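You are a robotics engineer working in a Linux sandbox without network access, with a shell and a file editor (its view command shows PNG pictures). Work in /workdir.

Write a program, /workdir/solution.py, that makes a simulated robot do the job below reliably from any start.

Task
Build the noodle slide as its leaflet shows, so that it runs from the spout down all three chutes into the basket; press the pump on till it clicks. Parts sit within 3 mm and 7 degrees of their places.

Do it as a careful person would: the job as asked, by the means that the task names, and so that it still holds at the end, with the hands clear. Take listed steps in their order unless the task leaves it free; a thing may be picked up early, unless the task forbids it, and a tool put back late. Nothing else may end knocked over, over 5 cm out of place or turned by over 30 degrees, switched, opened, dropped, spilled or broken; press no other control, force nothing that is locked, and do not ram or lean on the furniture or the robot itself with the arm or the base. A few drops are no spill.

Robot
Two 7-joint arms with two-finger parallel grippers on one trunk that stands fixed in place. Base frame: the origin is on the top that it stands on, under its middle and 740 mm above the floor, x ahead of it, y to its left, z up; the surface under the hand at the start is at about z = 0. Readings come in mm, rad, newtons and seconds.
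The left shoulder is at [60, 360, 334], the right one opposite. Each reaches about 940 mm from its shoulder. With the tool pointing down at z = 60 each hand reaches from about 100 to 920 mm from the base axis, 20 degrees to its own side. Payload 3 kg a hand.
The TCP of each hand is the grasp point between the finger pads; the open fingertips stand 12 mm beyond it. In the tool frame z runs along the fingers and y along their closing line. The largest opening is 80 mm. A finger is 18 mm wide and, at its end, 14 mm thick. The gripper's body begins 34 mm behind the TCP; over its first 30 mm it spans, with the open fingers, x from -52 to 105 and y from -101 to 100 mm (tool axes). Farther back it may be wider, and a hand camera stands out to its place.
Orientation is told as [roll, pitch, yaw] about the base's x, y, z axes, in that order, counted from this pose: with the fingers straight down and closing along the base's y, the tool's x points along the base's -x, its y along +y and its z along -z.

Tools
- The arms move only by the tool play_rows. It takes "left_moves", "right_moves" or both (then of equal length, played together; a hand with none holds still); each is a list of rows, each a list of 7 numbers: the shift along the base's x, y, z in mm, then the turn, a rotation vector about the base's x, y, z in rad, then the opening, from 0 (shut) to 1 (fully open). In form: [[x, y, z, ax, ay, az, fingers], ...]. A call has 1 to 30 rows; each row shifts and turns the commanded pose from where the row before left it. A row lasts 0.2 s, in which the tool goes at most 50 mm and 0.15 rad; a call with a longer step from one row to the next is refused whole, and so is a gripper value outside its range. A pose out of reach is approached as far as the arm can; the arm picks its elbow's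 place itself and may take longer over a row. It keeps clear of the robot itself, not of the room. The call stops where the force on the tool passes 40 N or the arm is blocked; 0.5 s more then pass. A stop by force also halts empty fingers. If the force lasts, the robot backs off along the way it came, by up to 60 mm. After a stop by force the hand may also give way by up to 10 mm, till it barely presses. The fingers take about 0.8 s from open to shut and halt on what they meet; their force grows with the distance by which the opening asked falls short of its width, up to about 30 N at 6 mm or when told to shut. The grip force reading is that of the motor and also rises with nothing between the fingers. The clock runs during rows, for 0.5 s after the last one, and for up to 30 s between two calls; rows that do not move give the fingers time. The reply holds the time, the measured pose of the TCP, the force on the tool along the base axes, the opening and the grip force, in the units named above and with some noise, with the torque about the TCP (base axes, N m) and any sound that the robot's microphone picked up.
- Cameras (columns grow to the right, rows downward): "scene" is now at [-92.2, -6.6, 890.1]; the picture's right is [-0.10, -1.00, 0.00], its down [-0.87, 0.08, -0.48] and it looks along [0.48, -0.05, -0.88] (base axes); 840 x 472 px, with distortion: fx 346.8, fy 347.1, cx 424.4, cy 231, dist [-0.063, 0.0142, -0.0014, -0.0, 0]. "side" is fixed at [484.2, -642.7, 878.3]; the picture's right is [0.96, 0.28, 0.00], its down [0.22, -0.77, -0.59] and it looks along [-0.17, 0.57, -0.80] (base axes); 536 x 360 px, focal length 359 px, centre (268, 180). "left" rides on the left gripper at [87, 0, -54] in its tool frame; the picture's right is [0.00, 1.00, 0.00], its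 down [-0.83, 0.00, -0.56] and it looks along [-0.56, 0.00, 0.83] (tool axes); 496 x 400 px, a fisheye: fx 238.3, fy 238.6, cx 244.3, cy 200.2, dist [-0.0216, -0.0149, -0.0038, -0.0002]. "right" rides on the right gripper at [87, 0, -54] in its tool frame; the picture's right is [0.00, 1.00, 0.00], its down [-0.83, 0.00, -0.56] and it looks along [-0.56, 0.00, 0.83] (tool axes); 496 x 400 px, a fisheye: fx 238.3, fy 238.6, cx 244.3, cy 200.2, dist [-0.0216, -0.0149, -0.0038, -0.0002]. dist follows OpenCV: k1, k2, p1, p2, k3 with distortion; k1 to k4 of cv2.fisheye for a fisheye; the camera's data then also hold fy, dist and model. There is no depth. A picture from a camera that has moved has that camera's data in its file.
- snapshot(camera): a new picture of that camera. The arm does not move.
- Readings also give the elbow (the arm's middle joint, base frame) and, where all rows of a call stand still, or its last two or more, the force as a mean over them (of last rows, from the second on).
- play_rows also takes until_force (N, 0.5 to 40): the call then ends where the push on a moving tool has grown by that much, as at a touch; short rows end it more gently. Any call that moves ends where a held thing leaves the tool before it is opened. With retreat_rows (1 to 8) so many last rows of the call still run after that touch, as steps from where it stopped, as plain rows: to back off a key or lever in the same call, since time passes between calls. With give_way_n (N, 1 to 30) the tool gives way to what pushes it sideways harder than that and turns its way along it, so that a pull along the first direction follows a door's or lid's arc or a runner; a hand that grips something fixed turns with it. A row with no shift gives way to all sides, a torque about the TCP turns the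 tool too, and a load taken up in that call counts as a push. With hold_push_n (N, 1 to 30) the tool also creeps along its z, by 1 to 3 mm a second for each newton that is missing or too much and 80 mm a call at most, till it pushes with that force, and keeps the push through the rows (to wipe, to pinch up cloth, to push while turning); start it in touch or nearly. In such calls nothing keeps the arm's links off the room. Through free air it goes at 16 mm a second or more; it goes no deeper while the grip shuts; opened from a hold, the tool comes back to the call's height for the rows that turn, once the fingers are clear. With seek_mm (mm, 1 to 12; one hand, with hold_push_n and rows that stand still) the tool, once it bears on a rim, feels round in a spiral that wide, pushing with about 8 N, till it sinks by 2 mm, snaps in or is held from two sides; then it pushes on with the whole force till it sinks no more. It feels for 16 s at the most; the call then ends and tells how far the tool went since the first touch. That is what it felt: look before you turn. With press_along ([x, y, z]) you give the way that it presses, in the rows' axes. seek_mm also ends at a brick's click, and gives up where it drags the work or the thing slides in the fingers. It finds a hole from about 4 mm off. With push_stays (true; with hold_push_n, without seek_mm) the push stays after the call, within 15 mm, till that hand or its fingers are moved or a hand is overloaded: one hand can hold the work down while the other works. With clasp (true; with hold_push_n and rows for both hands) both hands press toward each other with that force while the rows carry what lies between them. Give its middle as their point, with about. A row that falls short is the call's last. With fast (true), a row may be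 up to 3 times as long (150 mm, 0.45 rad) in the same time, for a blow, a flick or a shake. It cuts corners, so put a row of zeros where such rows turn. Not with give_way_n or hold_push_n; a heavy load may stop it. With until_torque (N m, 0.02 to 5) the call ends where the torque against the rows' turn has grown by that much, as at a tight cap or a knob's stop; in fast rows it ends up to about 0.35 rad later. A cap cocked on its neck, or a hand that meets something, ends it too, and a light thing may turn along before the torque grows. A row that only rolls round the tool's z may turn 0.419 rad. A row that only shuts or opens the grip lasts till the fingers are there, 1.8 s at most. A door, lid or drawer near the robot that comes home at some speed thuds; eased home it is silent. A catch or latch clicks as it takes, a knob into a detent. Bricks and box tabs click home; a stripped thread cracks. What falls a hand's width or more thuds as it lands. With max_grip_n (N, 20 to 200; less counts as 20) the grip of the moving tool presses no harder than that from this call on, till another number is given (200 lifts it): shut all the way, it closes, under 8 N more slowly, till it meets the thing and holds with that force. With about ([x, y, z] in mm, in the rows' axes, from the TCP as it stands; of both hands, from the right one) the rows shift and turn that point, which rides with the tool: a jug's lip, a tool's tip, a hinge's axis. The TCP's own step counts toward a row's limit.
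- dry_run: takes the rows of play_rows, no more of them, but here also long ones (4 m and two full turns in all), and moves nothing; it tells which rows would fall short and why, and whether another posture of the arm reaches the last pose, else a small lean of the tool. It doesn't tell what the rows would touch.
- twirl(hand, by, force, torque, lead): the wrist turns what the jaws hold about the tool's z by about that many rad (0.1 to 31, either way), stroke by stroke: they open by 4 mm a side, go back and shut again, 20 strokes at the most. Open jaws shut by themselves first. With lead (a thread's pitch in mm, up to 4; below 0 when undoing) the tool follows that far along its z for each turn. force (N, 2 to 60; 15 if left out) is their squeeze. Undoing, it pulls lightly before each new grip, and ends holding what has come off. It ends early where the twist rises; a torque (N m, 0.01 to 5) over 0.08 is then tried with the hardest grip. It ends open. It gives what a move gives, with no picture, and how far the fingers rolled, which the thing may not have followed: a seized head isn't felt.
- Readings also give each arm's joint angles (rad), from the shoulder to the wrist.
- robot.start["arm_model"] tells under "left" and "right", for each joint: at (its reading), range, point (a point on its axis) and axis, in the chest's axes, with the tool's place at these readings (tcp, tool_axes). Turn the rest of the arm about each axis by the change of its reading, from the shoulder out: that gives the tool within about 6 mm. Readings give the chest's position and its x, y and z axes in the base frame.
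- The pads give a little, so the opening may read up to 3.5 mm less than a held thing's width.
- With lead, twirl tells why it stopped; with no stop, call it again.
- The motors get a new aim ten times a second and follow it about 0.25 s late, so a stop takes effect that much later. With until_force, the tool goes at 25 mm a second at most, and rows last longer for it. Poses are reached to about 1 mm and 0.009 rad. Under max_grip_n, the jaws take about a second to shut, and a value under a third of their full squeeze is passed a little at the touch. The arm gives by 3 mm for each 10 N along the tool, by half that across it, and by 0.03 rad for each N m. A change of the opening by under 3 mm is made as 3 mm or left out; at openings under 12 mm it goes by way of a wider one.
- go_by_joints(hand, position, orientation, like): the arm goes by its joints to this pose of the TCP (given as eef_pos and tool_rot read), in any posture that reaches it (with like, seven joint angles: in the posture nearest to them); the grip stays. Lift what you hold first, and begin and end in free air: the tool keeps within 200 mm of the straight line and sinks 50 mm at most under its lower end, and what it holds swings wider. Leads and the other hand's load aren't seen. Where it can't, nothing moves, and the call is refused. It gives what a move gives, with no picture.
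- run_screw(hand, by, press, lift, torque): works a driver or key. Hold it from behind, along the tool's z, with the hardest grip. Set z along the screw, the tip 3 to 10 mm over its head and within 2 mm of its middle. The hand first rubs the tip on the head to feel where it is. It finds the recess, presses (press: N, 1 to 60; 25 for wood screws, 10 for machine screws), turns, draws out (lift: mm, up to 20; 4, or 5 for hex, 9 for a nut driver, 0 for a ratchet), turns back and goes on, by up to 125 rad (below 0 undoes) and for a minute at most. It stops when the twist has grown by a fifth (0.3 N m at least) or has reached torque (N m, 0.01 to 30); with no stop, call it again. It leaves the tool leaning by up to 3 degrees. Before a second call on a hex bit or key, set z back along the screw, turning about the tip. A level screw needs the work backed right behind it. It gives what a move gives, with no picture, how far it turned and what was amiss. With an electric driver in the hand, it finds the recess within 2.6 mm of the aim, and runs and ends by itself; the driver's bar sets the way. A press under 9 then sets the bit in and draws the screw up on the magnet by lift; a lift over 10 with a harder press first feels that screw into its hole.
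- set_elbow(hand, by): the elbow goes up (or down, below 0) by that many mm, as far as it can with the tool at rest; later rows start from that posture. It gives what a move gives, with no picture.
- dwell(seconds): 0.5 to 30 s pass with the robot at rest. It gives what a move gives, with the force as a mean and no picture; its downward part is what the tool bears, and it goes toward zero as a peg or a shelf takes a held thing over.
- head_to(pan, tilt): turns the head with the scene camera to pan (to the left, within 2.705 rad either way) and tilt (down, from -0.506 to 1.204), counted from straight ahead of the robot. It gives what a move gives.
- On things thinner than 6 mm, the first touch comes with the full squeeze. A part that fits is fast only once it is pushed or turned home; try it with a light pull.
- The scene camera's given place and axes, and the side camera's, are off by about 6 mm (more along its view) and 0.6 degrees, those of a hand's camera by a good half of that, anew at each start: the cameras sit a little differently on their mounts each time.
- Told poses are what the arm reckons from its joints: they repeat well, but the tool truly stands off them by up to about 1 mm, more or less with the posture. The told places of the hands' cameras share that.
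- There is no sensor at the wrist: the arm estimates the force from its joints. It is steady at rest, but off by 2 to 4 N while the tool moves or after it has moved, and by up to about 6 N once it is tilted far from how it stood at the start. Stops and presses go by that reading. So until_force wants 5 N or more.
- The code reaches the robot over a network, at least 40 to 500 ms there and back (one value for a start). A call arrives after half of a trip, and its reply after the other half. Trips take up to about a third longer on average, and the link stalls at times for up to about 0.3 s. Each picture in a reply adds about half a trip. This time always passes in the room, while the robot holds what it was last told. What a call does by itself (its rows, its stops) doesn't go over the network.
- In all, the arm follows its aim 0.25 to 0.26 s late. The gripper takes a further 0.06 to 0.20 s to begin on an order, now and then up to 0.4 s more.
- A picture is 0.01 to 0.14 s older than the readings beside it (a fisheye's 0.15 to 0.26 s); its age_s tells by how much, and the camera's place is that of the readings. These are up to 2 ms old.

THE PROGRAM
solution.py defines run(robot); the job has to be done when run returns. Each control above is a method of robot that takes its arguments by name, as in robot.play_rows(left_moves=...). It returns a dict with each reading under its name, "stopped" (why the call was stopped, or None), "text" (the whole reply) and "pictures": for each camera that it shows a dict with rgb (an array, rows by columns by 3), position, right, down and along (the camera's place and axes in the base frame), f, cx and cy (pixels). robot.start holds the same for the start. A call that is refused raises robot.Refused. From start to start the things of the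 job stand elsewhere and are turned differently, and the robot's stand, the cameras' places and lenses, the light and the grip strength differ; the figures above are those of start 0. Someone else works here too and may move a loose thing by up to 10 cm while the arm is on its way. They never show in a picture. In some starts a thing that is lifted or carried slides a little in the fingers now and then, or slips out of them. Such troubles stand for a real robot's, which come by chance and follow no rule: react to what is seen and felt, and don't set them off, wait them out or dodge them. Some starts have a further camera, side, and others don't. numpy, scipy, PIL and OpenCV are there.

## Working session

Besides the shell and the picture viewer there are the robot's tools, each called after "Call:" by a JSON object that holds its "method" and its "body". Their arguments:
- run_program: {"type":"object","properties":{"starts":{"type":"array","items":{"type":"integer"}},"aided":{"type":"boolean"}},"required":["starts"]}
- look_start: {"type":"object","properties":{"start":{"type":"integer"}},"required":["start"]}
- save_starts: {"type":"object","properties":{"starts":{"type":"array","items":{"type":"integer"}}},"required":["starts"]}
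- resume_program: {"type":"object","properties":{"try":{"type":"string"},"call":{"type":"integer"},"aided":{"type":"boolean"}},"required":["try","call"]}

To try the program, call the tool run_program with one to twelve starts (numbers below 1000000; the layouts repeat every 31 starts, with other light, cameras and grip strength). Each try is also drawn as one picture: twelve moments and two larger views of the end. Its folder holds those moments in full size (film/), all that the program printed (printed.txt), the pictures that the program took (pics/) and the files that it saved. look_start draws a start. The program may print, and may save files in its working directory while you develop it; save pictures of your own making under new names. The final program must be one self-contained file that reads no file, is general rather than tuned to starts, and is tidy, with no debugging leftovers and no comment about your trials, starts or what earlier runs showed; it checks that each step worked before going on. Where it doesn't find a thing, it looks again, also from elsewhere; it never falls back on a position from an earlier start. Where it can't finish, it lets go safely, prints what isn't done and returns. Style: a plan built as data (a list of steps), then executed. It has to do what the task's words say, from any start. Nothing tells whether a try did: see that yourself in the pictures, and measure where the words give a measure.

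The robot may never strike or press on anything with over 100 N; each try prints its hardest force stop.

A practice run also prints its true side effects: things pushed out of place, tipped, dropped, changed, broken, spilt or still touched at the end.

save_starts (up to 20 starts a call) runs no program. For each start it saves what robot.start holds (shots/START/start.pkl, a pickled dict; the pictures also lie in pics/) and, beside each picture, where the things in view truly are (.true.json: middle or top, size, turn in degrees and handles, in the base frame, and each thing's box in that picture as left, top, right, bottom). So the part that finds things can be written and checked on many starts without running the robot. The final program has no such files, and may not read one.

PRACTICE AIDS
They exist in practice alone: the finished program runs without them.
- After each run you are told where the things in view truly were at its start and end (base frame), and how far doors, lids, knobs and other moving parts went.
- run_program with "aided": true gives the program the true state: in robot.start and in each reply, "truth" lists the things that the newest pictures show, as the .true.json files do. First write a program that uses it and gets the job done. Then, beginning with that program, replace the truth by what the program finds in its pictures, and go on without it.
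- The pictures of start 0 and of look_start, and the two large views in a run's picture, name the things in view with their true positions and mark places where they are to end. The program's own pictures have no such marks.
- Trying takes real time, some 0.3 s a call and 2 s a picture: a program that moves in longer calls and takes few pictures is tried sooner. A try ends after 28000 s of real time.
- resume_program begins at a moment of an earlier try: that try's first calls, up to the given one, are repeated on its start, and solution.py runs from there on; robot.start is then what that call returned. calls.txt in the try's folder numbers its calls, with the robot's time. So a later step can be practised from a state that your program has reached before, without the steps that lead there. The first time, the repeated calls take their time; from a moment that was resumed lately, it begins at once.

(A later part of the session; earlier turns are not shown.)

```bash
cd /workdir && cat src/g_rig.py src/h_room.py src/i_plan.py
```

```text
# ---------------------------------------------------------------------------
# The robot's controls
# ---------------------------------------------------------------------------

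SIDE = {"left": 1, "right": -1}
OTHER = {"left": "right", "right": "left"}


class Trouble(Exception):
    """Something did not go as planned."""


class Rig:
    """The robot, in terms of poses and views."""

    def __init__(self, robot):
        self.robot, self.state = robot, dict(robot.start)
        self.arms = {hand: Arm(robot.start, hand) for hand in SIDE}
        self.mounts = {camera: np.eye(4) for camera in ("scene", *SIDE)}
        self.asked = dict.fromkeys(SIDE, MAX_OPENING)

    def call(self, control, **arguments):
        try:
            reply = getattr(self.robot, control)(**arguments)
        except self.robot.Refused as refusal:
            raise Trouble(f"{control} was refused: {refusal}") from None
        if control not in ("dry_run", "snapshot"):
            self.state.update(reply)
        return reply

    def tool(self, hand):
        pose = shift(self.state[f"{hand}_eef_pos"])
        pose[:3, :3] = Rotation.from_euler("xyz", self.state[f"{hand}_tool_rot"]).as_matrix()
        return pose @ FINGERS_DOWN

    def posture(self, hand):
        return np.array(self.state[f"{hand}_joint angles"])

    def width(self, hand):
        return self.state[f"{hand}_grip_width"]

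    def rows(self, hand, poses):
        fingers = min(1.0, self.asked[hand] / MAX_OPENING)
        return [[*step_between(a, b).tolist(), fingers] for a, b in zip([self.tool(hand), *poses], poses)]

    def play(self, hand, poses, **options):
        """Goes through the poses, one to a row. Returns the last reply."""
        rows = self.rows(hand, poses)
        for first in range(0, len(rows), 30):
            reply = self.call("play_rows", **{f"{hand}_moves": rows[first:first + 30]}, **options)
            if reply["stopped"]:
                break
        return reply

    def slide(self, hand, goal, mm=30.0, **options):
        """Goes straight to a pose, by so many mm a row. Returns why it stopped short, or None."""
        return self.play(hand, poses_between(self.tool(hand), goal, mm, mm / 300) + [goal], **options)["stopped"]

    def can_slide(self, hand, *goals):
        poses = [self.tool(hand)]
        for goal in goals:
            poses += poses_between(poses[-1], goal, 45, 0.14)
        reply = self.call("dry_run", **{f"{hand}_moves": self.rows(hand, poses[1:31])})
        return not any("fall short" in key for key in reply)

    def fingers(self, hand, opening, **options):
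        self.asked[hand] = opening
        self.play(hand, [self.tool(hand)] * 2, **options)

    def jump(self, hand, goal, posture):
        angles = Rotation.from_matrix((goal @ FINGERS_DOWN)[:3, :3]).as_euler("xyz")
        self.call("go_by_joints", hand=hand, position=place_of(goal).tolist(), orientation=angles.tolist(),
                  like=posture.tolist())

    def look(self, camera):
        picture = self.call("snapshot", camera=camera)["pictures"][camera]
        hands, balls = [], []
        for hand, arm in self.arms.items():
            boxes = hand_boxes(self.width(hand))
            hands.append((self.tool(hand), np.delete(boxes, CAMERA_BOXES, axis=0) if hand == camera else boxes))
            seen = arm.ball_link < (4 if hand == camera else 7)
            balls.append(np.column_stack([arm.balls(self.posture(hand))[0], arm.ball_radius])[seen])
        return View(picture, self.mounts[camera], hands, np.concatenate(balls))


# ---------------------------------------------------------------------------
# Free space, and paths through it
# ---------------------------------------------------------------------------

FLOOR = 9.0             # just above the boards that the parts lie on
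FAR = 25.0              # gaps count up to here
TIGHT, ROOMY = 1.5, 16.0
HEAD_STAND = np.concatenate([thinned(cylinder(55, z, z + 1).reshape(-1, 3), 5) for z in range(0, 900, 15)])


@dataclass(eq=False)
class Stance:
    """An arm's hand, its pose, joint angles and opening, and the points of what it holds (in the tool frame)."""
    hand: str
    tool: np.ndarray
    q: np.ndarray
    opening: float = MAX_OPENING
    load: np.ndarray = field(default_factory=lambda: np.zeros((0, 3)))


class Room:
    """What one arm has to keep clear of: the things, the table, the other arm, and all beyond the workplace."""

    def __init__(self, rig, hand, things, bounds, other):
        self.hand, self.arm, self.bounds = hand, rig.arms[hand], bounds
        far_arm = rig.arms[other.hand]
        self.far_balls, self.far_radii = far_arm.balls(other.q)[0], far_arm.ball_radius
        far_hand = apply(other.tool, np.concatenate([hand_skin(round(other.opening)), other.load]))
        self.points = np.concatenate([HEAD_STAND, far_hand, *(thing.skin for thing in things)])
        self.tree = cKDTree(self.points, balanced_tree=False)
        self.near = self.arm.ball_link <= 1

    def hand_gap(self, tool, opening):
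        """The hand's gap to everything but the arms' links and the table."""
        axes, place = tool[:3, :3], place_of(tool)
        boxes = hand_boxes(opening)
        corners = apply(tool, box_corners(boxes[:1]))
        near = (self.points[:, 2] > place[2] - 130) & (np.abs(self.points[:, :2] - corners.mean(axis=0)[:2]) < 240).all(axis=1)
        return box_gap((self.points[near] - place) @ axes, boxes, FAR)

    def link_gap(self, q, tools, opening):
        """The least gap of the links to anything, and of the hand to the links, over many postures."""
        balls, radii = self.arm.balls(q), self.arm.ball_radius
        moving = self.arm.ball_link > 1
        centres, sizes = balls[:, moving], radii[moving]
        gaps = [(self.tree.query(centres, distance_upper_bound=100)[0] - sizes).min(),
                (centres[..., 2] - sizes).min(),
                (centres[..., :2] - sizes[:, None] - self.bounds[0]).min(),
                (self.bounds[1] - centres[..., :2] - sizes[:, None]).min(),
                (np.linalg.norm(centres[:, :, None] - self.far_balls, axis=3) - sizes[:, None] - self.far_radii).min() - 10]
        for tool, own in zip(tools, balls):
            others = apply(inv(tool), np.concatenate([own[self.near], self.far_balls]))
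            gaps.append(box_gap(others, hand_boxes(opening), FAR, np.concatenate([radii[self.near], self.far_radii]) + 10))
        return min(gaps)

    def is_clear(self, stance, tools, margin):
        """Whether the hand and its load keep a margin at all these poses."""
        corners = box_corners(hand_boxes(stance.opening))
        for tool in tools:
            extent, load = apply(tool, corners), apply(tool, stance.load)
            if (extent[:, 2].min() < FLOOR + margin - TIGHT or load[:, 2].min(initial=np.inf) < FLOOR + margin
                    or (extent[:, :2] < self.bounds[0]).any() or (extent[:, :2] > self.bounds[1]).any()
                    or self.hand_gap(tool, stance.opening) < margin
                    or self.tree.query(load, distance_upper_bound=margin)[0].min(initial=np.inf) < margin):
                return False
        return True

    def postures(self, tool, opening, like=None):
        """Good joint angles for a tool pose, best first, as (cost, angles)."""
        (options,), (reached,) = self.arm.postures(tool)
        found = []
        for q in options[reached]:
            cost = 12 * max(0.0, 0.35 - self.arm.slack(q)) + 0.7 * abs(q[2]) + 0.3 * abs(q[4])
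            if self.arm.slack(q) > 0.06 and self.link_gap(q, [tool], opening) > 5:
                found.append((cost + (0 if like is None else 0.3 * np.abs(q - like).sum()), q))
        return sorted(found, key=lambda entry: entry[0])

    def path(self, start, goal, q):
        """Up, across and down to a tool pose: the poses on the way and the stance at the end, or None."""
        for lift in (0, 30, 70, 120, 180, 250):
            height = min(start.tool[2, 3], goal[2, 3]) + lift
            heights = [max(height, start.tool[2, 3]), max(height, goal[2, 3])]
            up, over = (shift(0, 0, z - pose[2, 3]) @ pose for z, pose in zip(heights, (start.tool, goal)))
            rise, sink = poses_between(start.tool, up, 35, 1), poses_between(over, goal, 35, 1)
            rising, sinking = self.arm.follow(start.q, rise), self.arm.follow(q, [*sink[::-1], over])
            if rising is None or sinking is None:
                continue
            arc = self.arm.tools(np.linspace(rising[-1], sinking[-1], 8))
            arc = [nudged(pose, step_between(arc[0], up) * (1 - t) + step_between(arc[-1], over) * t)
                   for pose, t in zip(arc, np.linspace(0, 1, 8))]
            across = evenly([up, *arc[1:-1], over])
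            ends = [pose for pose in across if min(gap_between(pose, end)[0] for end in (start.tool, goal)) < 15]
            if not (self.is_clear(start, [pose for pose in across if not any(pose is end for end in ends)], ROOMY)
                    and self.is_clear(start, rise + ends + sink, TIGHT)):
                continue
            poses = rise + across + sink
            postures = self.arm.follow(start.q, poses)
            if postures is not None and self.link_gap(postures[::2], poses[::2], start.opening) > 3:
                return poses, Stance(start.hand, goal, postures[-1], start.opening, start.load)
        return None


def evenly(poses, mm=35.0, rad=0.12):
    """Poses a row apart along the line through the given ones."""
    steps = [step_between(a, b) for a, b in zip(poses, poses[1:])]
    rows = np.cumsum([0] + [max(np.linalg.norm(s[:3]) / mm, np.linalg.norm(s[3:]) / rad, 1e-6) for s in steps])
    places = np.interp(np.linspace(0, rows[-1], int(rows[-1]) + 2)[1:-1], rows, np.arange(len(poses)))
    return [nudged(poses[int(t)], steps[int(t)] * (t % 1)) for t in places] + [poses[-1]]


# ---------------------------------------------------------------------------
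# Choosing grasps, hand-overs and ways
# ---------------------------------------------------------------------------

STAND_OFF = 70.0        # the hand looks at a part from this far before it takes it
LIFT = 55.0
HOVER = PEG_LENGTH + 24.0
LEEWAY = 14.0           # the fingers open by this much more than a part's width


@dataclass(eq=False)
class Grasp:
    tool: np.ndarray        # in the part's frame
    width: float
    cost: float

    @property
    def lean(self):
        return tilt_of(self.tool @ FINGERS_DOWN)


def backed(tool, distance):
    return tool @ shift(0, 0, -distance)


def raised(pose, height):
    return shift(0, 0, height) @ pose


def grasps_of(kind, pose):
    """All grasps of a part, with some closing level however it lies."""
    level = np.degrees(np.arctan2(pose[2, 1], pose[2, 0])) if tilt_of(pose) > 8 else 0.0
    found = []
    for grip in kind.grips:
        bearings = level + np.arange(0, 360, 15) if grip.all_round else [0]
        pitches = {wrap(sign * pitch) for pitch in grip.pitches for sign in (1, -1)}
        flips = (0,) if grip.all_round and not grip.pose[:2, 3].any() else (0, 180)
        for pitch, flip in itertools.product(pitches, flips):
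            tool = grip.pose @ turn(Y, pitch) @ turn(Z, flip) @ FINGERS_DOWN @ shift(0, 0, -PAD_MIDDLE)
            found += [Grasp(turn(Z, bearing) @ tool, grip.width, grip.cost) for bearing in bearings]
    return found


def load_of(kind, grasp):
    return apply(inv(grasp.tool), thinned(kind.mesh.skin, 5))


def fits_round(kind, grasp):
    """Whether the fingers can come down on the part and shut without meeting it elsewhere."""
    skin = apply(inv(grasp.tool), kind.mesh.skin)
    return (box_gap(skin, hand_boxes(grasp.width + 4), FAR) > 0.3
            and all(box_gap(skin + Z * d, hand_boxes(grasp.width + LEEWAY), FAR) > 2 for d in (0, 15, 30)))


@dataclass
class Pick:
    hand: str
    grasp: Grasp
    q: np.ndarray           # at the stand-off


@dataclass
class HandOver:
    meeting: np.ndarray     # the part's pose
    giver_q: np.ndarray
    taker: Pick


@dataclass
class Delivery:
    seat: np.ndarray
    q: np.ndarray


class Planner:
    """Finds how a part can get from where it is to one of its seats."""

    def __init__(self, shop, part, seats):
        self.shop, self.part, self.kind, self.seats = shop, part, part.kind, seats
        self.rooms = {hand: shop.room(hand, without=part, other=shop.resting(OTHER[hand])) for hand in SIDE}
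        self.seatings = functools.cache(self._seatings)
        self.final_grasps = [g for g in grasps_of(self.kind, np.eye(4)) if g.lean < 33]

    def picks(self, hand):
        """Ways to take the part where it lies, roughly the best first, as (cost, pick, stance once lifted)."""
        room, pose, options = self.rooms[hand], self.part.pose, []
        for grasp in grasps_of(self.kind, pose):
            tool = pose @ grasp.tool
            tilt, slant = tilt_of(tool @ FINGERS_DOWN), np.degrees(np.arcsin(abs(tool[2, 1])))
            lowest = apply(tool, box_corners(hand_boxes(grasp.width + LEEWAY)))[:, 2].min() if tilt < 50 else -np.inf
            short = max(0.0, FLOOR + 0.5 - lowest) / abs(tool[2, 2] - 1e-9)
            if short < 7.5:
                cost = grasp.cost + tilt / 15 + slant / 20 + short / 5 + (grasp.lean / 15 if grasp.lean < 33 else 0)
                options.append((cost, Grasp(backed(grasp.tool, short), grasp.width, grasp.cost)))
        for cost, grasp in sorted(options, key=lambda entry: entry[0]):
            tool, opening = pose @ grasp.tool, grasp.width + LEEWAY
            if any(gap < 4 and angle < 12 for gap, angle in (gap_between(tool, bad) for bad in self.shop.failed[hand])):
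                continue
            gap = room.hand_gap(tool, opening)
            way = [backed(tool, d) for d in (15, 30, 50, STAND_OFF)] + [raised(tool, z) for z in (20, 40, LIFT)]
            if gap < 2 or not fits_round(self.kind, grasp) or any(room.hand_gap(t, opening) < 2 for t in way):
                continue
            for strain, q in room.postures(tool, opening)[:1]:
                before, after = room.arm.follow(q, way[1:4]), room.arm.follow(q, way[5:])
                if before is not None and after is not None:
                    lifted = Stance(hand, way[-1], after[-1], grasp.width, load_of(self.kind, grasp))
                    yield cost + strain + max(0.0, 12 - gap) / 3, Pick(hand, grasp, before[-1]), lifted

    def _seatings(self, hand, grasp):
        """The seats at which this hand can set the part down and let go, as (cost, seat, angles at the hover)."""
        room, found = self.rooms[hand], []
        for seat in self.seats if grasp.lean < 36 else ():
            tool, opening = seat @ grasp.tool, grasp.width + LEEWAY
            gap = min(room.hand_gap(raised(tool, z), opening) for z in (0, 20, 45, STAND_OFF))
            for strain, q in room.postures(raised(tool, HOVER), opening)[:1] if gap > 3 else ():
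                if all(room.arm.follow(q, [raised(tool, z)]) is not None for z in (-5, STAND_OFF + 15)):
                    found.append((strain + max(0.0, 14 - gap) / 3, seat, q))
        return found

    def delivery(self, stance, grasp):
        """How the holding hand gets the part to a seat, as (cost, delivery), or None."""
        options = [(cost + 0.25 * np.abs(q - stance.q).max(), seat, q) for cost, seat, q in self.seatings(stance.hand, grasp)]
        for cost, seat, q in sorted(options, key=lambda entry: entry[0]):
            way = self.rooms[stance.hand].path(stance, raised(seat @ grasp.tool, HOVER), q)
            if way and self.rooms[stance.hand].arm.follow(way[1].q, [seat @ grasp.tool]) is not None:
                return cost, Delivery(seat, q)
        return None

    def takers(self, giver, grasp, last):
        """Grasps by which the other hand can take the part from this one, best first."""
        skin = apply(grasp.tool, hand_skin(round(grasp.width)))
        leaving = np.concatenate([apply(backed(grasp.tool, d), hand_skin(round(grasp.width + LEEWAY))) for d in (0, 25)])
        options = []
        for other in self.final_grasps if last else grasps_of(self.kind, np.eye(4)):
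            apart = np.degrees(np.arccos(np.clip(other.tool[:3, 2] @ grasp.tool[:3, 2], -1, 1)))
            if apart > 65:
                options.append((other.cost + (other.lean / 8 if last else 0) + max(0, 100 - apart) / 20, other))
        found = []
        for cost, other in sorted(options, key=lambda entry: entry[0]):
            gap = box_gap(apply(inv(other.tool), leaving), hand_boxes(other.width), FAR)
            for d in (0, 20, 45) if gap > 3 else ():
                gap = min(gap, box_gap(apply(inv(backed(other.tool, d)), skin), hand_boxes(other.width + LEEWAY), FAR))
            if gap > 3 and fits_round(self.kind, other):
                seatings = self.seatings(OTHER[giver], other) if last else [(0,)]
                if seatings:
                    found.append((cost + max(0.0, 10 - gap) / 2 + min(s[0] for s in seatings), other))
            if len(found) == 8:
                break
        return [other for _, other in sorted(found, key=lambda entry: entry[0])]

    def meetings(self, giver, grasp, other):
        """Poses of the part at which both hands can hold it, best first, with both arms' angles."""
        arms, side = self.shop.rig.arms, SIDE[giver]
        ahead, back = grasp.tool[:3, 2], other.tool[:3, 2]
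        middle = np.clip(self.shop.basin.middle[1], -100, 100)
        poses = []
        for share, swing in itertools.product((0.0, 0.5, 1.0), (0, -30, 30, -60, 60)):
            up = -(back + share * ahead) if np.linalg.norm(back + ahead) > 0.5 else np.cross(grasp.tool[:3, 1], ahead) * (1 if share else -1)
            turned = turn(Z, swing - 90 * side) @ inv(frame(ahead - back, up, [0, 0, 0])) @ shift(-place_of(grasp.tool))
            poses += [shift(x, middle + y * side, z) @ turned
                      for x, y, z in itertools.product((300, 400), (-170, 0, 170), (230, 330))]
        poses = np.array(poses)
        costs, angles = poses[:, 2, 3] / 200, []
        for hand, tool in ((giver, grasp.tool), (OTHER[giver], other.tool)):
            q, reached = arms[hand].postures(poses @ tool, (0.0, -0.8, 0.8))
            strain = np.where(reached, 12 * np.maximum(0, 0.45 - arms[hand].slack(q)) + 0.5 * np.abs(q[..., 2]), np.inf)
            costs = costs + strain.min(axis=1)
            angles.append(q[np.arange(len(q)), strain.argmin(axis=1)])
        return [(poses[k], angles[0][k], angles[1][k]) for k in np.argsort(costs) if costs[k] < 7]

    def hand_over(self, stance, grasp, more=0):
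        """How the holding hand passes the part on, so that it gets to a seat with so many more hand-overs."""
        giver, taker = stance.hand, OTHER[stance.hand]
        for other in self.takers(giver, grasp, more == 0)[:3]:
            tried = 0
            for meeting, giver_q, taker_q in self.meetings(giver, grasp, other)[:60]:
                giving, taking = meeting @ grasp.tool, meeting @ other.tool
                held = Stance(giver, giving, giver_q, grasp.width, stance.load)
                room = self.shop.room(taker, without=self.part, other=Stance(giver, giving, giver_q, grasp.width))
                if (room.link_gap(taker_q, [taking], other.width) < 10 or not self.rooms[giver].is_clear(held, [giving], FAR - 1)
                        or not self.rooms[taker].is_clear(Stance(taker, taking, taker_q), [taking], FAR - 1)):
                    continue
                coming = room.arm.follow(taker_q, [backed(taking, d) for d in (35, STAND_OFF, STAND_OFF + 40)])
                way = coming is not None and self.rooms[giver].path(stance, giving, giver_q)
                if way and self.rooms[giver].arm.follow(way[1].q, [backed(giving, d) for d in (35, STAND_OFF)]) is not None:
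                    taken = Stance(taker, taking, taker_q, other.width, load_of(self.kind, other))
                    if self.hand_over(taken, other, more - 1) if more else self.delivery(taken, other):
                        return HandOver(meeting, giver_q, Pick(taker, other, coming[1]))
                tried += 1
                if tried == 5:
                    break
        return None

    def onward(self, stance, grasp):
        """What the holding hand is to do next: a delivery or a hand-over."""
        direct = self.delivery(stance, grasp)
        return direct[1] if direct else self.hand_over(stance, grasp) or self.hand_over(stance, grasp, 1)

    def best_pick(self, hands, like=None):
        """The best way to take the part that leads on to a seat; one near the tool pose like is preferred."""
        def extra(pick):
            return 0 if like is None else gap_between(self.part.pose @ pick.grasp.tool, like)[1] / 10

        picks = sorted((entry for hand in hands for entry in itertools.islice(self.picks(hand), 60)),
                       key=lambda entry: entry[0] + extra(entry[1]))
        direct = [(cost + extra(pick) + min(s[0] for s in seatings), pick, lifted) for cost, pick, lifted in picks
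                  if (seatings := self.seatings(pick.hand, pick.grasp))]
        for _, pick, lifted in sorted(direct, key=lambda entry: entry[0])[:12]:
            if self.delivery(lifted, pick.grasp):
                return pick
        for more, count in ((0, 40), (1, 6)):
            for _, pick, lifted in picks[:count]:
                if self.hand_over(lifted, pick.grasp, more):
                    return pick
        return None
```

```bash
cd /workdir && cat dev.py tools.py t9.py exp2.py explib.py; sed -n 1,60p shapes_dev.py; ls runs runs/*
```

```text
import glob,time,sys
for f in sorted(glob.glob('/workdir/src/[a-w]_*.py')): exec(compile(open(f).read(),f,'exec'))
import tools
from tools import save,grid,up,log,load,pickle
np.set_printoptions(precision=2,suppress=True,linewidth=200)
_S=load(0);ARMS={h:Arm(_S,h) for h in('left','right')}
def tool_of(s,h):
    T=shift(s[h+'_eef_pos']);T[:3,:3]=Rotation.from_euler('xyz',s[h+'_tool_rot']).as_matrix();return T@FINGERS_DOWN
class Fake:
    Refused=KeyError
    def __init__(s): s.start=_S
    def snapshot(s,camera): return {'pictures':{camera:s.pic}}
def mkviews(L,mounts=None):
    rig=Rig(Fake());V=[]
    if mounts: rig.mounts=mounts
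    for l in L:
        rig.state=l['state'];rig.robot.pic=l['pic'];v=rig.look(l['cam']);v.cam=l['cam'];v.tag=l['tag'];v.tool=rig.tool(v.cam) if v.cam in SIDE else None;V.append(v)
    return V,rig.mounts
def kind_of(name):
    if 'board' in name: return None
    for k in (LEAFLET,BASIN,*PARTS):
        if k.name in name: return k
def mstr(m): return step_between(np.eye(4),m)*[1,1,1,57.3,57.3,57.3]
KN={k.name:k for k in (LEAFLET,BASIN,*PARTS)}
def ref(s):
    th,M=pickle.load(open('/workdir/ref.pkl','rb'))[s];V,M=mkviews(tools.slog(s),M)
    return [Thing(KN[n],p) for n,p in th],V,M
import pickle, json, numpy as np, cv2, glob, os
def load(s): return pickle.load(open(f'/workdir/shots/{s}/start.pkl','rb'))
def truth(s):
    out={}
    for f in glob.glob(f'/workdir/shots/{s}/pics/*.true.json'):
        for t in json.load(open(f))['things']:
            out[(t['name'],tuple(t['centre']))]=t
    return sorted(out.values(),key=lambda t:t['name'])
def save(name,img): cv2.imwrite('/workdir/tmp/'+name,img[:,:,::-1] if img.ndim==3 else img)
def grid(ims,n):
    h=max(i.shape[0] for i in ims); w=max(i.shape[1] for i in ims)
    rows=(len(ims)+n-1)//n
    G=np.zeros((rows*h,n*w,3),np.uint8)
    for k,i in enumerate(ims):
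        if i.ndim==2: i=np.dstack([i]*3)
        G[k//n*h:k//n*h+i.shape[0],k%n*w:k%n*w+i.shape[1]]=i
    return G
def up(i,f): return cv2.resize(i,None,fx=f,fy=f,interpolation=cv2.INTER_CUBIC)
from explib import rpy2R
def proj(P,W):
    W=np.asarray(W,float)-P['position']
    x=W@P['right'];y=W@P['down'];z=W@P['along'];k=P.get('dist',np.zeros(5))
    if P.get('model')=='fisheye':
        r=np.hypot(x,y)+1e-9;t=np.arctan2(r,z);t2=t*t
        s=t*(1+t2*(k[0]+t2*(k[1]+t2*(k[2]+t2*k[3]))))/r
        a,b=x*s,y*s
    else:
        a=x/z;b=y/z;r2=a*a+b*b;s=1+r2*(k[0]+r2*(k[1]+r2*k[4]))
        a,b=a*s+2*k[2]*a*b+k[3]*(r2+2*a*a),b*s+k[2]*(r2+2*b*b)+2*k[3]*a*b
    return np.stack([a*P['f']+P['cx'],b*P.get('fy',P['f'])+P['cy']],-1)
def planeview(P,o,u,v,ur,vr,res=.5,step=20,gain=1):
    us=np.arange(ur[0],ur[1],res);vs=np.arange(vr[0],vr[1],res)
    W=o+us[None,:,None]*np.array(u)+vs[:,None,None]*np.array(v)
    m=proj(P,W).astype('f4');im=cv2.remap(P['rgb'],m[...,0],m[...,1],cv2.INTER_CUBIC)
    im=np.clip(im*float(gain),0,255).astype('u1')
    if step:
      ov=im.copy()
      for a in np.arange(np.ceil(ur[0]/step)*step,ur[1],step):
        c=int((a-ur[0])/res);cv2.line(ov,(c,0),(c,9999),(0,255,255),1);cv2.putText(im,str(int(a)),(c+1,10),0,.35,(255,255,0))
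      for a in np.arange(np.ceil(vr[0]/step)*step,vr[1],step):
        c=int((a-vr[0])/res);cv2.line(ov,(0,c),(9999,c),(0,255,255),1);cv2.putText(im,str(int(a)),(1,c-1),0,.35,(255,255,0))
      im=cv2.addWeighted(im,.8,ov,.2,0)
    return im
def log(n): return pickle.load(open(glob.glob(f'/workdir/runs/{n:03d}_*')[0]+'/log.pkl','rb'))
def slog(s):
    f=glob.glob(f'/workdir/runs/008_start{s}/log.pkl') or glob.glob(f'/workdir/runs/00[67]_start{s}/log.pkl')
    return pickle.load(open(f[0],'rb'))[:17]
SURVEYS=[0,3,6,9,14,18,21,23,24,30]
from dev import *
import dev
dev.DEBUG=len(sys.argv)>2
def err(t,T):
    o=min((o for o in T if o.kind is t.kind),key=lambda o:np.linalg.norm(o.middle-t.middle),default=t)
    a=np.degrees(np.arccos(np.clip(o.pose[:3,2]@t.pose[:3,2],-1,1))) if t.kind.round_body else gap_between(o.pose,t.pose)[1]
    return np.linalg.norm(o.middle-t.middle),a
for s in (eval(sys.argv[1]) if len(sys.argv)>1 else tools.SURVEYS):
    T=ref(s)[0];V,M=mkviews(tools.slog(s));t0=time.process_time()
    B=find(BASIN,V[:1],[],(200,-250),(520,450),1)
    if not B: print(s,'no basin');continue
    b=B[0];line='%d basin0 %.1f/%.1f'%(s,*err(b,T))
    b=best_fit(BASIN,[b.pose,b.pose@turn(Z,180)],V[1:],[],(14,10,7,5))[1];line+=' %.1f/%.1f'%err(b,T)
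    fit([b],V,reaches=(8,6,4,3,2,2),ties=upright_tie(b,0,.02),mounts=[M['left'],M['right'],M['scene']]);line+=' %.1f/%.1f'%err(b,T)
    known=[b];y=b.pose[1,3]
    for K in(LEAFLET,*PARTS):
        F=find(K,V,known,(110,y-560) if K is not LEAFLET else (500,y-250),(620,y+560) if K is not LEAFLET else (750,y+250),K.count)
        if K is LEAFLET and F: F=[best_fit(K,[F[0].pose@shift(d,0,0) for d in range(-180,181,20)],nearest_views(V,F[0].middle,7),known,(12,8,5,3))[1]]
        sc=[likeness(t,nearest_views(V,t.middle,7),known) for t in F];known+=F
        E=[err(t,T) for t in F]
        line+=' | %s %s%.2f %.1f/%.0f'%(K.name[:3],'' if len(F)==K.count else 'MISSING%d '%(K.count-len(F)),min(sc,default=0),max([e[0] for e in E],default=0),max([e[1] for e in E],default=0))
    print(line,'t%.0f'%(time.process_time()-t0))
import pickle,time
def rpy(T): return Rotation.from_matrix((T@FINGERS_DOWN)[:3,:3]).as_euler('xyz')
def viewpoint(target,dist,yaw,elev):
    R=turn(Z,yaw)@turn(Y,elev-56)@FINGERS_DOWN
    cam=R@CAMERA_ON_TOOL
    return shift(np.array(target)-cam[:3,2]*dist-cam[:3,3])@R
class E:
    def __init__(s,robot):
        s.r=robot;s.v=0;s.last=robot.start;s.A={h:Arm(robot.start,h) for h in('left','right')};s.log=[];s.g={'left':1,'right':1}
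    def T(s,h):
        T=shift(s.last[h+'_eef_pos']);T[:3,:3]=Rotation.from_euler('xyz',s.last[h+'_tool_rot']).as_matrix();return T@FINGERS_DOWN
    def jump(s,h,T):
        q,ok=s.A[h].postures(T);q=q[0];ok=ok[0]
        cost=np.abs(q[:,2])*.3-np.minimum(s.A[h].slack(q),.3)*3+100*~ok
        if not ok.any(): print('unreachable',place_of(T));return False
        q=q[np.argmin(cost)];t0=s.last['time']
        try: s.last=s.r.go_by_joints(hand=h,position=place_of(T).tolist(),orientation=rpy(T).tolist(),like=q.tolist())
        except s.r.Refused as e: print('REFUSED',e);return False
        0 and print('jump',h,place_of(T).round(),'dt %.1f'%(s.last['time']-t0),np.round(gap_between(s.T(h),T),2),(np.array(s.last[h+'_joint angles'])-q).round(2),s.last['stopped'])
        return True
    def line(s,h,T,mm=40,rad=.14,pad=1,g=None,**k):
        if g is not None: s.g[h]=g
        P=[s.T(h)]+poses_between(s.T(h),T,mm,rad)
        rows=[[*map(float,step_between(a,b)),s.g[h]] for a,b in zip(P,P[1:])]+[[0]*6+[s.g[h]]]*pad
        while rows:
            s.last=s.r.play_rows(**{h+'_moves':rows[:30]},**k);rows=rows[30:]
            if s.last['stopped']: print('STOP',s.last['stopped'][:110]);break
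        if s.v: print('line',h,place_of(T).round(1),'err',step_between(T,s.T(h))[:3].round(1),'F',s.last[h+'_wrist_force'],'w',s.last[h+'_grip_width'])
    def snap(s,c,tag=''):
        r=s.r.snapshot(camera=c)
        s.log.append(dict(tag=tag,cam=c,pic=r['pictures'][c],truth=r.get('truth'),state={k:v for k,v in s.last.items() if k not in('pictures','truth')}))
        return r
    def done(s): pickle.dump(s.log,open('log.pkl','wb'))
def survey(e):
    tr=e.r.start['truth'];b=np.array([t for t in tr if 'basin' in t['name']][0]['centre'])
    def park(h,s): return shift(400,s*max(430,s*b[1]+400),450)@FINGERS_DOWN
    for h,s in(('left',1),('right',-1)): e.jump(h,park(h,s))
    e.last=e.r.head_to(pan=float(np.arctan2(b[1],b[0]+90)),tilt=1.1)
    e.snap('scene','survey')
    for h,s in(('left',1),('right',-1)):
        cy=b[1]+s*310
        for a in (((330,cy,20),340,-s*150,60),(b,260,-s*75,60),(b,200,0,70),(b,380,0,85),(b,260,s*60,60),((350,cy+s*50,20),340,s*60,58),((430,cy,20),340,0,62),((300,cy,20),380,0,90)):
            if e.jump(h,viewpoint(*a)): e.snap(h,'survey')
        e.jump(h,park(h,s))
import numpy as np, pickle, time
from scipy.spatial.transform import Rotation as Rot
R0=np.diag([-1.,1,-1])
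def rpy2R(r): return Rot.from_euler('xyz',r).as_matrix()@R0
def Rz(a): return Rot.from_rotvec([0,0,a]).as_matrix()
def Ry(a): return Rot.from_rotvec([0,a,0]).as_matrix()
def Rx(a): return Rot.from_rotvec([a,0,0]).as_matrix()
d=np.radians
class X:
    def __init__(s,robot):
        s.r=robot; s.last=robot.start; s.g={h:min(1,robot.start[h+'_grip_width']/80) for h in('left','right')}; s.log=[]
    def pose(s,h): return np.array(s.last[h+'_eef_pos']),rpy2R(s.last[h+'_tool_rot'])
    def rows(s,h,rows,**k):
        s.last=s.r.play_rows(**{h+'_moves':[list(map(float,r)) for r in rows]},**k)
        return s.last
    def move(s,h,p,R=None,g=None,step=40,astep=.14,pad=1,**k):
        p0,Q=s.pose(h)
        if g is not None: s.g[h]=g
        rv=np.zeros(3) if R is None else Rot.from_matrix(R@Q.T).as_rotvec()
        dp=np.array(p)-p0
        n=int(max(1,np.ceil(np.linalg.norm(dp)/step),np.ceil(np.linalg.norm(rv)/astep)))
        rows=[[*(dp/n),*(rv/n),s.g[h]]]*n+[[0]*6+[s.g[h]]]*pad
        while rows:
            s.rows(h,rows[:30],**k); rows=rows[30:]
            if s.last['stopped']: print('STOP',s.last['stopped']);break
        p1,Q1=s.pose(h)
        print(h,'t',s.last['time'],'to',np.round(p,1),'err',np.round(p1-p,1),0 if R is None else np.round(Rot.from_matrix(R@Q1.T).magnitude(),3),'F',s.last[h+'_wrist_force'],'w',s.last[h+'_grip_width'],list(s.last['pictures']))
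    def snap(s,c,tag=''):
        r=s.r.snapshot(camera=c)
        s.log.append(dict(tag=tag,cam=c,pic=r['pictures'][c],truth=r.get('truth'),state={k:v for k,v in s.last.items() if k not in('pictures','truth')}))
        return r
    def look(s,h,target,dist,yaw=0,elev=90,tag=''):
        # camera looks at target from dist with given elevation
        R=Rz(d(yaw))@Ry(d(elev-56))@R0
        along=R@np.array([-.56,0,.83]);along/=np.linalg.norm(along)
        p=np.array(target)-along*dist-R@np.array([87,0,-54])
        s.move(h,p,R,pad=2); s.snap(h,tag)
    def done(s): pickle.dump(s.log,open('log.pkl','wb'))
from dev import *
def m_basin(p):
    sh=[('blue',tray(p['hx']-p['cr'],p['hy']-p['cr'],[(0,0),(p['cr']-p['tp'],0),(p['cr'],p['h']),(p['cr']-p['w'],p['h']),(p['cr']-p['w']-p['tp'],p['fl'])]))]
    for n,c in(('k','dark'),('r','red'),('g1','green'),('g2','green'),('g3','green')):
        o=np.array([p[n+'u'],p[n+'v'],0])
        sh+=[(c,lathe([(0,p['pf']),(p['pr'],p['pf']),(p['pr'],p['ph']),(0,p['ph'])])+o),(c,peg(p['ph'],p['pg'],p['pl'])+o)]
    a=np.radians(np.arange(-90,271,30))
    sh.append(('white',lathe(np.c_[p['rr']+p['rt']*np.cos(a),p['rz']+p['rt']*np.sin(a)],24)+[p['rux'],p['rvx'],0]))
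    return Mesh(*sh,spacing=4)
PB=dict(hx=135,hy=110,cr=12,tp=1,h=30,w=2.5,fl=4,pf=4,pr=15,ph=36,pg=6,pl=14,rr=32,rt=2.5,rz=7,ku=-107,kv=69,ru=-29,rv=7,g1u=39,g1v=-69,g2u=90,g2v=17,g3u=4,g3v=69,rux=-72,rvx=-64)
def overlay(view,things,f=2,crop=None):
    im=up(np.clip(view.rgb,0,255).astype('u1'),f);allp=[]
    for t in things:
        e=match_edges(view,t,[o for o in things if o is not t],2)
        if e is None: continue
        P=(view.pixels(e.points)+.5)*f-.5;allp.append(P)
        for (x,y),o,m in zip(P,e.offset,e.merit):
            cv2.circle(im,(int(round(x)),int(round(y))),1,(0,255,255) if abs(o)<.8 and m>.15 else (255,0,255),-1)
    if crop:
        c=(view.pixels(crop[0].middle)*f).astype(int);r=crop[1]*f
        im=cv2.getRectSubPix(im,(2*r,2*r),(float(c[0]),float(c[1])))
    return im[::-1,::-1].copy()
def fitshape(maker,p,free,groups,reaches,colour,lam=1.,mounts=()):
    """groups: (things,views,others,tie function) ; solves shape parameters with poses"""
    for reach in reaches:
        base=maker(p);kind=Kind('x',colour,base)
        D=[]
        for k in free:
            m2=maker({**p,k:p[k]+.05})
            d,i=cKDTree(m2.edge_points).query(base.edge_points);dd=(m2.edge_points[i]-base.edge_points)/.05;dd[d>.2]=0;D.append(dd)
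        D=np.array(D);tree=cKDTree(base.edge_points);n=len(free);G=len(groups)+len(mounts)
        Js=[];O=[];W=[];H0=np.eye(n+6*G)*1e-2;g0=np.zeros(n+6*G);H0[:n,:n]=np.eye(n)*lam
        for gi,(t,views,others,tie) in enumerate(groups):
            t.kind=kind
            for v in views:
                e=match_edges(v,t,others,reach)
                if e is None: continue
                idx=tree.query(apply(inv(t.pose),e.points))[1]
                J=np.zeros((len(idx),n+6*G));J[:,:n]=np.einsum('knj,nj->nk',D[:,idx],e.across@t.pose[:3,:3])
                J[:,n+6*gi:n+6*gi+6]=np.hstack([e.across,np.cross(e.points-place_of(t.pose),e.across)])
                for k,mo in enumerate(mounts,len(groups)):
                    if mo is v.mount:
                        ax=v.pose[:3,:3];J[:,n+6*k:n+6*k+6]=-np.hstack([e.across@ax,np.cross(e.points-v.eye,e.across)@ax])
                Js.append(J);O.append(e.offset);W.append(e.merit*e.length/max(1,e.length.sum()/250))
            s=slice(n+6*gi,n+6*gi+6);H0[s,s]+=np.diag([0,0,0,100,100,100.])
            if tie: gs,st=tie(t);H0[s,s]+=st;g0[s]=st@step_between(t.pose,gs)
        for k,mo in enumerate(mounts,len(groups)):
            s=slice(n+6*k,n+6*k+6);st=stiffness(mo,mo,[3]*3+[.4]*3);H0[s,s]+=st;g0[s]=st@step_between(mo,np.eye(4))
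        J,o,w0=map(np.concatenate,(Js,O,W));st=np.zeros(n+6*G)
        for tol in(.7,.4,.25):
            w=w0/(1+((o-J@st)/(tol*reach))**2);st=np.linalg.solve(J.T@(J*w[:,None])+H0,J.T@(w*o)+g0)
        for i,k in enumerate(free): p[k]=float(p[k]+st[i])
        for gi,g in enumerate(groups): g[0].pose=nudged(g[0].pose,st[n+6*gi:n+6*gi+6])
        for k,mo in enumerate(mounts,len(groups)): mo[:]=mo@nudged(np.eye(4),st[n+6*k:n+6*k+6])
    print('rms',np.sqrt(np.sum(w*o*o)/w.sum()),'inl',np.sum(w0*(np.abs(o)<.5))/w0.sum())
    for g in groups: g[0].kind=Kind('x',colour,maker(p))
    print({k:round(v,2) for k,v in p.items()})
def stand(z,sz=.02,sxy=1e3): 
    def f(t):
        g=upright(*place_of(t.pose)[:2],z,yaw_of(t.pose));return g,stiffness(t.pose,g,[sxy,sxy,sz,.01,.01,1e3])
runs:
003_start0
004_start0
005_start30
006_start6
007_start30
008_start0
008_start14
008_start18
008_start21
008_start23
008_start24
008_start3
008_start9

runs/003_start0:
calls.txt
film
film.png
log.pkl
pics
printed.txt
solution.py

runs/004_start0:
calls.txt
film
film.png
log.pkl
pics
printed.txt
solution.py

runs/005_start30:
calls.txt
film
film.png
log.pkl
pics
printed.txt
solution.py

runs/006_start6:
calls.txt
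film
film.png
log.pkl
pics
printed.txt
solution.py

runs/007_start30:
calls.txt
film
film.png
log.pkl
pics
printed.txt
solution.py

runs/008_start0:
calls.txt
film
film.png
log.pkl
pics
printed.txt
solution.py

runs/008_start14:
calls.txt
film
film.png
log.pkl
pics
printed.txt
solution.py

runs/008_start18:
calls.txt
film
film.png
log.pkl
pics
printed.txt
solution.py

runs/008_start21:
calls.txt
film
film.png
log.pkl
pics
printed.txt
solution.py

runs/008_start23:
calls.txt
film
film.png
log.pkl
pics
printed.txt
solution.py

runs/008_start24:
calls.txt
film
film.png
log.pkl
pics
printed.txt
solution.py

runs/008_start3:
calls.txt
film
film.png
log.pkl
pics
printed.txt
solution.py

runs/008_start9:
calls.txt
film
film.png
log.pkl
pics
printed.txt
solution.py
```

View /workdir/start0/pics/000_scene.png

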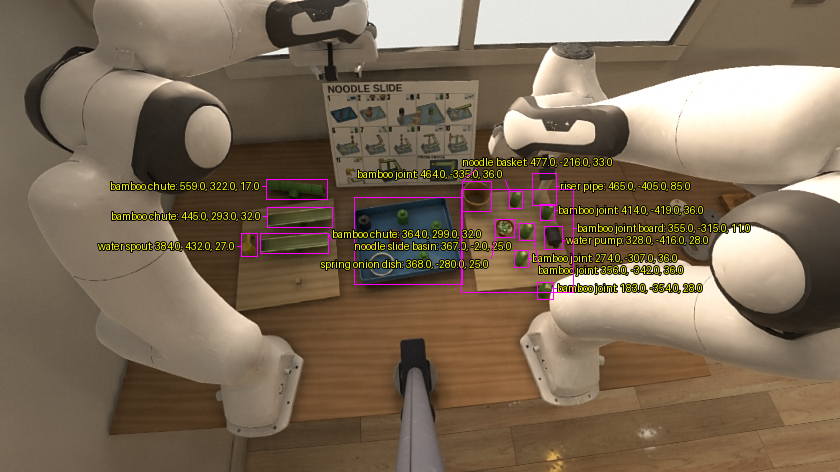

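```bash
cd /workdir && export OMP_NUM_THREADS=1 OPENBLAS_NUM_THREADS=1 && ls tmp | head -80; time python t9.py "[0,3]"; cat runs/005_start30/printed.txt | head -80
```

```text
a.png
b.png
c.png
d.png
g0.png
g16.png
g24.png
g8.png
o1
o2
0 basin0 6.4/0.8 1.9/0.2 0.1/0.0 | lea 0.46 0.0/0 | bas 0.24 0.7/6 | dis 0.31 0.5/1 | pum 0.38 0.5/1 | spo 0.33 0.3/2 | chu 0.39 0.6/1 | joi 0.28 14.0/180 | ris 0.29 12.5/180 t21
3 basin0 6.4/0.0 1.7/0.0 0.1/0.0 | lea 0.58 18.6/0 | bas 0.24 1.4/5 | dis 0.35 0.6/1 | pum 0.42 0.6/0 | spo 0.41 0.9/2 | chu 0.37 1.4/2 | joi 0.35 14.0/180 | ris 0.35 0.4/0 t16
left t 3.0 to [450 350 400] err [-0.8 -0.5  0.8] 0.0 F [1.0, 0.8, 0.7] w 80.1 []
right t 5.2 to [ 450 -150  380] err [0.  0.4 0.1] 0.002 F [-1.0, -2.3, 2.5] w 80.1 []
left t 8.8 to [450.   52.1 459.7] err [-0.9 -1.  -1.2] 0.002 F [2.0, 1.2, 0.9] w 80.1 []
{'stopped': None, 'text': 'right hand would fall short: row 1 (row 1: joint 2, 4 at its end (1 is at the shoulder); short by 203.0 mm and 0.0 rad; no clear posture reaches the last pose from here)', 'right hand would fall short': 'row 1 (row 1: joint 2, 4 at its end (1 is at the shoulder); short by 203.0 mm and 0.0 rad; no clear posture reaches the last pose from here)', 'pictures': {}}
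right t 12.5 to [ 450 -150  380] err [ 0.1  0.  -0.3] 0.003 F [2.2, -1.3, 0.4] w 80.1 []
right t 16.1 to [ 450 -150  380] err [-0.1 -0.1  0.2] 0.004 F [-0.2, -0.8, -0.6] w 80.1 []
right t 20.5 to [ 450 -150  380] err [-0.2 -0.1 -0.2] 0.004 F [0.0, -1.3, 0.0] w 80.1 []
right t 24.9 to [ 450 -150  380] err [-0.1 -0.1  0. ] 0.004 F [1.9, -2.8, 0.9] w 80.1 []
right t 28.5 to [ 450 -150  380] err [ 0.   0.  -0.1] 0.004 F [0.7, -1.8, 1.8] w 80.1 []
right t 32.1 to [ 450 -150  380] err [ 0.   0.2 -0.1] 0.005 F [1.0, -2.7, -0.6] w 32.0 []
right t 33.7 to [ 450 -150  380] err [-0.1  0.3  0.8] 0.005 F [0.4, -2.3, -0.8] w 0.0 []
right t 38.0 to [ 450 -150  380] err [ 0.6 -0.6 -0.7] 0.01 F [0.5, -1.9, 1.1] w 40.0 []
right t 41.2 to [ 450 -150  380] err [-0.6 -0.1  0. ] 0.0 F [0.0, -1.5, -0.4] w 80.1 []
left t 44.6 to [450 450 350] err [ 1.1 -0.5  1.6] 0.005 F [2.5, 0.9, 0.8] w 80.1 []
left t 47.0 to [640. 520. 130.] err [-1.1 -0.1 -1. ] 0.005 F [1.4, 0.9, 0.6] w 35.6 []
STOP stopped in row 25 (left hand): the force on the tool changed by as much as was asked; the commanded pose now lies on the row's line, as far along as the tool got
left t 52.7 to [640. 520.  -5.] err [ 0.  -0.5 17.2] 0.003 F [1.9, -0.6, 0.5] w 35.6 []
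PROBE 1 0 [640.0, 519.5, 12.2] [1.9, -0.6, 0.5] [-0.03, -0.08, -0.04] stopped in row 25 (left hand): the force on the tool changed by as much as was asked; the commanded pose now lies on the row's line, as far along as the tool got
left t 54.2 to [640. 520. 130.] err [-0.3 -0.1  0.4] 0.002 F [0.8, 0.4, 1.8] w 35.6 []
left t 55.5 to [640. 520. 130.] err [-0.4  0.8 -0.7] 0.006 F [1.1, -0.1, 0.7] w 35.6 []
STOP stopped in row 25 (left hand): the force on the tool changed by as much as was asked; the commanded pose now lies on the row's line, as far along as the tool got
left t 61.1 to [640. 520.  -5.] err [ 0.2  0.2 19.2] 0.007 F [2.5, 1.4, 1.1] w 35.6 []
PROBE 1 -15 [640.2, 520.2, 14.2] [2.5, 1.4, 1.1] [-0.07, -0.01, -0.1] stopped in row 25 (left hand): the force on the tool changed by as much as was asked; the commanded pose now lies on the row's line, as far along as the tool got
left t 62.5 to [640. 520. 130.] err [-1.   0.2  0. ] 0.006 F [2.0, 0.0, -0.4] w 35.6 []
left t 63.7 to [640. 520. 130.] err [0.  0.  0.1] 0.007 F [1.9, 0.9, -0.7] w 35.6 []
STOP stopped in row 26 (left hand): the force on the tool passed its limit at 40 N (the readings are from after the stop); the commanded pose is now the measured one
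left t 69.5 to [640. 520.  -5.] err [ 0.4  0.1 19.9] 0.004 F [1.3, -1.7, 2.8] w 35.6 []
PROBE 1 -25 [640.4, 520.1, 14.9] [1.3, -1.7, 2.8] [0.23, -0.03, 0.07] stopped in row 26 (left hand): the force on the tool passed its limit at 40 N (the readings are from after the stop); the commanded pose is now the measured one
left t 70.9 to [640. 520. 130.] err [-0.4  0.1  0.3] 0.004 F [0.5, -2.1, 0.8] w 35.6 []
left t 73.1 to [640. 520. 130.] err [ 1.1 -0.8 -1. ] 0.006 F [0.7, 0.4, 3.4] w 35.6 []
STOP stopped in row 23 (left hand): the force on the tool changed by as much as was asked; the commanded pose now lies on the row's line, as far along as the tool got
left t 78.3 to [640. 520.  -5.] err [ 0.8 -0.6 28.9] 0.006 F [3.3, -0.5, 2.3] w 35.6 []
PROBE 1 -40 [640.8, 519.4, 23.9] [3.3, -0.5, 2.3] [0.02, 0.13, -0.04] stopped in row 23 (left hand): the force on the tool changed by as much as was asked; the commanded pose now lies on the row's line, as far along as the tool got
left t 80.5 to [640. 520. 130.] err [0.  0.3 0.4] 0.006 F [1.5, -1.0, 1.3] w 35.6 []
left t 81.5 to [640. 520. 130.] err [0.3 1.2 1. ] 0.107 F [3.4, -0.7, 1.9] w 35.6 []
left t 82.5 to [640. 520.  -5.] err [  0.3   1.1 129.6] 0.105 F [0.7, -1.1, 1.2] w 35.6 []
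PROBE 1 -55 [640.3, 521.1, 124.6] [0.7, -1.1, 1.2] [0.05, -0.13, 0.08] None
left t 83.3 to [640. 520. 130.] err [-0.1  1.2 -3.1] 0.096 F [2.1, -1.2, 1.6] w 35.6 []
left t 86.7 to [640. 520. 200.] err [ 0.3 -0.4  0. ] 0.007 F [-0.4, 0.8, 0.2] w 35.6 []
left t 89.9 to [640. 520. 130.] err [0.3 0.  0.1] 0.004 F [1.0, -1.1, 0.1] w 35.6 []
STOP stopped in row 26 (left hand): the force on the tool changed by as much as was asked; the commanded pose now lies on the row's line, as far along as the tool got
left t 95.7 to [640. 520.  -5.] err [ 0.8  0.  19.9] 0.003 F [1.1, -0.9, 1.7] w 35.6 []
PROBE 1 30 [640.8, 520.0, 14.9] [1.1, -0.9, 1.7] [0.2, -0.08, -0.08] stopped in row 26 (left hand): the force on the tool changed by as much as was asked; the commanded pose now lies on the row's line, as far along as the tool got
left t 97.1 to [640. 520. 130.] err [-1.  -0.6 -0.3] 0.008 F [1.7, 0.9, 2.0] w 35.6 []
left t 98.3 to [640. 520. 130.] err [0.5 0.3 0.6] 0.006 F [2.3, -0.5, 1.6] w 35.6 []
STOP stopped in row 26 (left hand): the force on the tool changed by as much as was asked; the commanded pose now lies on the row's line, as far along as the tool got
left t 104.1 to [640. 520.  -5.] err [ 0.6  0.7 19.8] 0.005 F [2.0, -1.1, 3.3] w 35.6 []
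PROBE 1 45 [640.6, 520.7, 14.8] [2.0, -1.1, 3.3] [0.2, 0.11, 0.02] stopped in row 26 (left hand): the force on the tool changed by as much as was asked; the commanded pose now lies on the row's line, as far along as the tool got
left t 105.5 to [640. 520. 130.] err [-0.1  0.5 -0.2] 0.004 F [3.2, -0.9, 0.9] w 35.6 []
left t 106.8 to [640. 520. 130.] err [ 0.1 -0.6  0. ] 0.003 F [3.3, -1.8, 2.9] w 35.6 []
STOP stopped in row 24 (left hand): the force on the tool changed by as much as was asked; the commanded pose now lies on the row's line, as far along as the tool got
left t 112.2 to [640. 520.  -5.] err [ 0.1  0.1 27.4] 0.003 F [1.6, -0.4, 4.5] w 35.6 []
PROBE 1 60 [640.1, 520.1, 22.4] [1.6, -0.4, 4.5] [0.15, 0.1, -0.05] stopped in row 24 (left hand): the force on the tool changed by as much as was asked; the commanded pose now lies on the row's line, as far along as the tool got
left t 113.7 to [640. 520. 130.] err [-0.1  0.   0.4] 0.004 F [2.6, -1.3, 2.0] w 35.6 []
left t 114.9 to [640. 520. 130.] err [ 0.  -0.3  0.4] 0.007 F [3.4, -1.9, 2.1] w 35.6 []
STOP stopped in row 21 (left hand): the force on the tool changed by as much as was asked; the commanded pose now lies on the row's line, as far along as the tool got
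left t 119.7 to [640. 520.  -5.] err [ 0.4 -0.7 43.6] 0.007 F [2.2, -0.2, 3.1] w 35.6 []
PROBE 1 75 [640.4, 519.3, 38.6] [2.2, -0.2, 3.1] [0.19, -0.16, -0.05] stopped in row 21 (left hand): the force on the tool changed by as much as was asked; the commanded pose now lies on the row's line, as far along as the tool got
left t 121.1 to [640. 520. 130.] err [0.1 0.1 0.7] 0.007 F [2.7, -0.3, 2.8] w 35.6 []
left t 124.7 to [640. 520. 200.] err [-0.7  0.8  0.3] 0.004 F [1.1, 0.4, -0.3] w 35.6 []
left t 127.7 to [640. 520. 130.] err [ 0.6 -0.9 -0.2] 0.004 F [1.0, 1.1, 0.4] w 35.6 []
STOP stopped in row 24 (left hand): the force on the tool changed by as much as was asked; the commanded pose now lies on the row's line, as far along as the tool got
left t 133.1 to [640. 520.  -5.] err [ 0.9 -1.1 24.9] 0.008 F [-0.1, 0.7, 1.0] w 35.6 []
PROBE 0 15 [640.9, 518.9, 19.9] [-0.1, 0.7, 1.0] [-0.12, 0.01, -0.04] stopped in row 24 (left hand): the force on the tool changed by as much as was asked; the commanded pose now lies on the row's line, as far along as the tool got
left t 134.5 to [640. 520. 130.] err [-0.2  0.8 -0.8] 0.006 F [1.4, 1.0, 0.5] w 35.6 []
left t 135.9 to [640. 520. 130.] err [ 0.2 -0.9  0.4] 0.003 F [-0.2, -0.7, 0.0] w 35.6 []
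STOP stopped in row 24 (left hand): the force on the tool changed by as much as was asked; the commanded pose now lies on the row's line, as far along as the tool got
left t 141.2 to [640. 520.  -5.] err [ 0.4 -1.7 31.5] 0.004 F [1.1, 1.1, 1.5] w 35.6 []
PROBE 0 30 [640.4, 518.3, 26.5] [1.1, 1.1, 1.5] [-0.22, -0.05, -0.1] stopped in row 24 (left hand): the force on the tool changed by as much as was asked; the commanded pose now lies on the row's line, as far along as the tool got
left t 142.6 to [640. 520. 130.] err [-0.5  1.4 -0.2] 0.003 F [2.1, 0.0, -0.2] w 35.6 []
left t 145.1 to [640. 520. 130.] err [ 0.9 -0.6 -0.1] 0.008 F [1.1, 1.5, 0.5] w 35.6 []
STOP stopped in row 23 (left hand): the force on the tool changed by as much as was asked; the commanded pose now lies on the row's line, as far along as the tool got
left t 150.2 to [640. 520.  -5.] err [ 0.9 -0.1 31.7] 0.009 F [1.3, -0.5, 1.0] w 35.6 []
PROBE 0 -30 [640.9, 519.9, 26.7] [1.3, -0.5, 1.0] [0.14, -0.27, -0.09] stopped in row 23 (left hand): the force on the tool changed by as much as was asked; the commanded pose now lies on the row's line, as far along as the tool got
left t 151.6 to [640. 520. 130.] err [ 0.1 -0.4 -0.4] 0.007 F [1.3, 0.1, -0.1] w 35.6 []
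real	0m37.856s
user	0m37.504s
sys	0m0.464s
```

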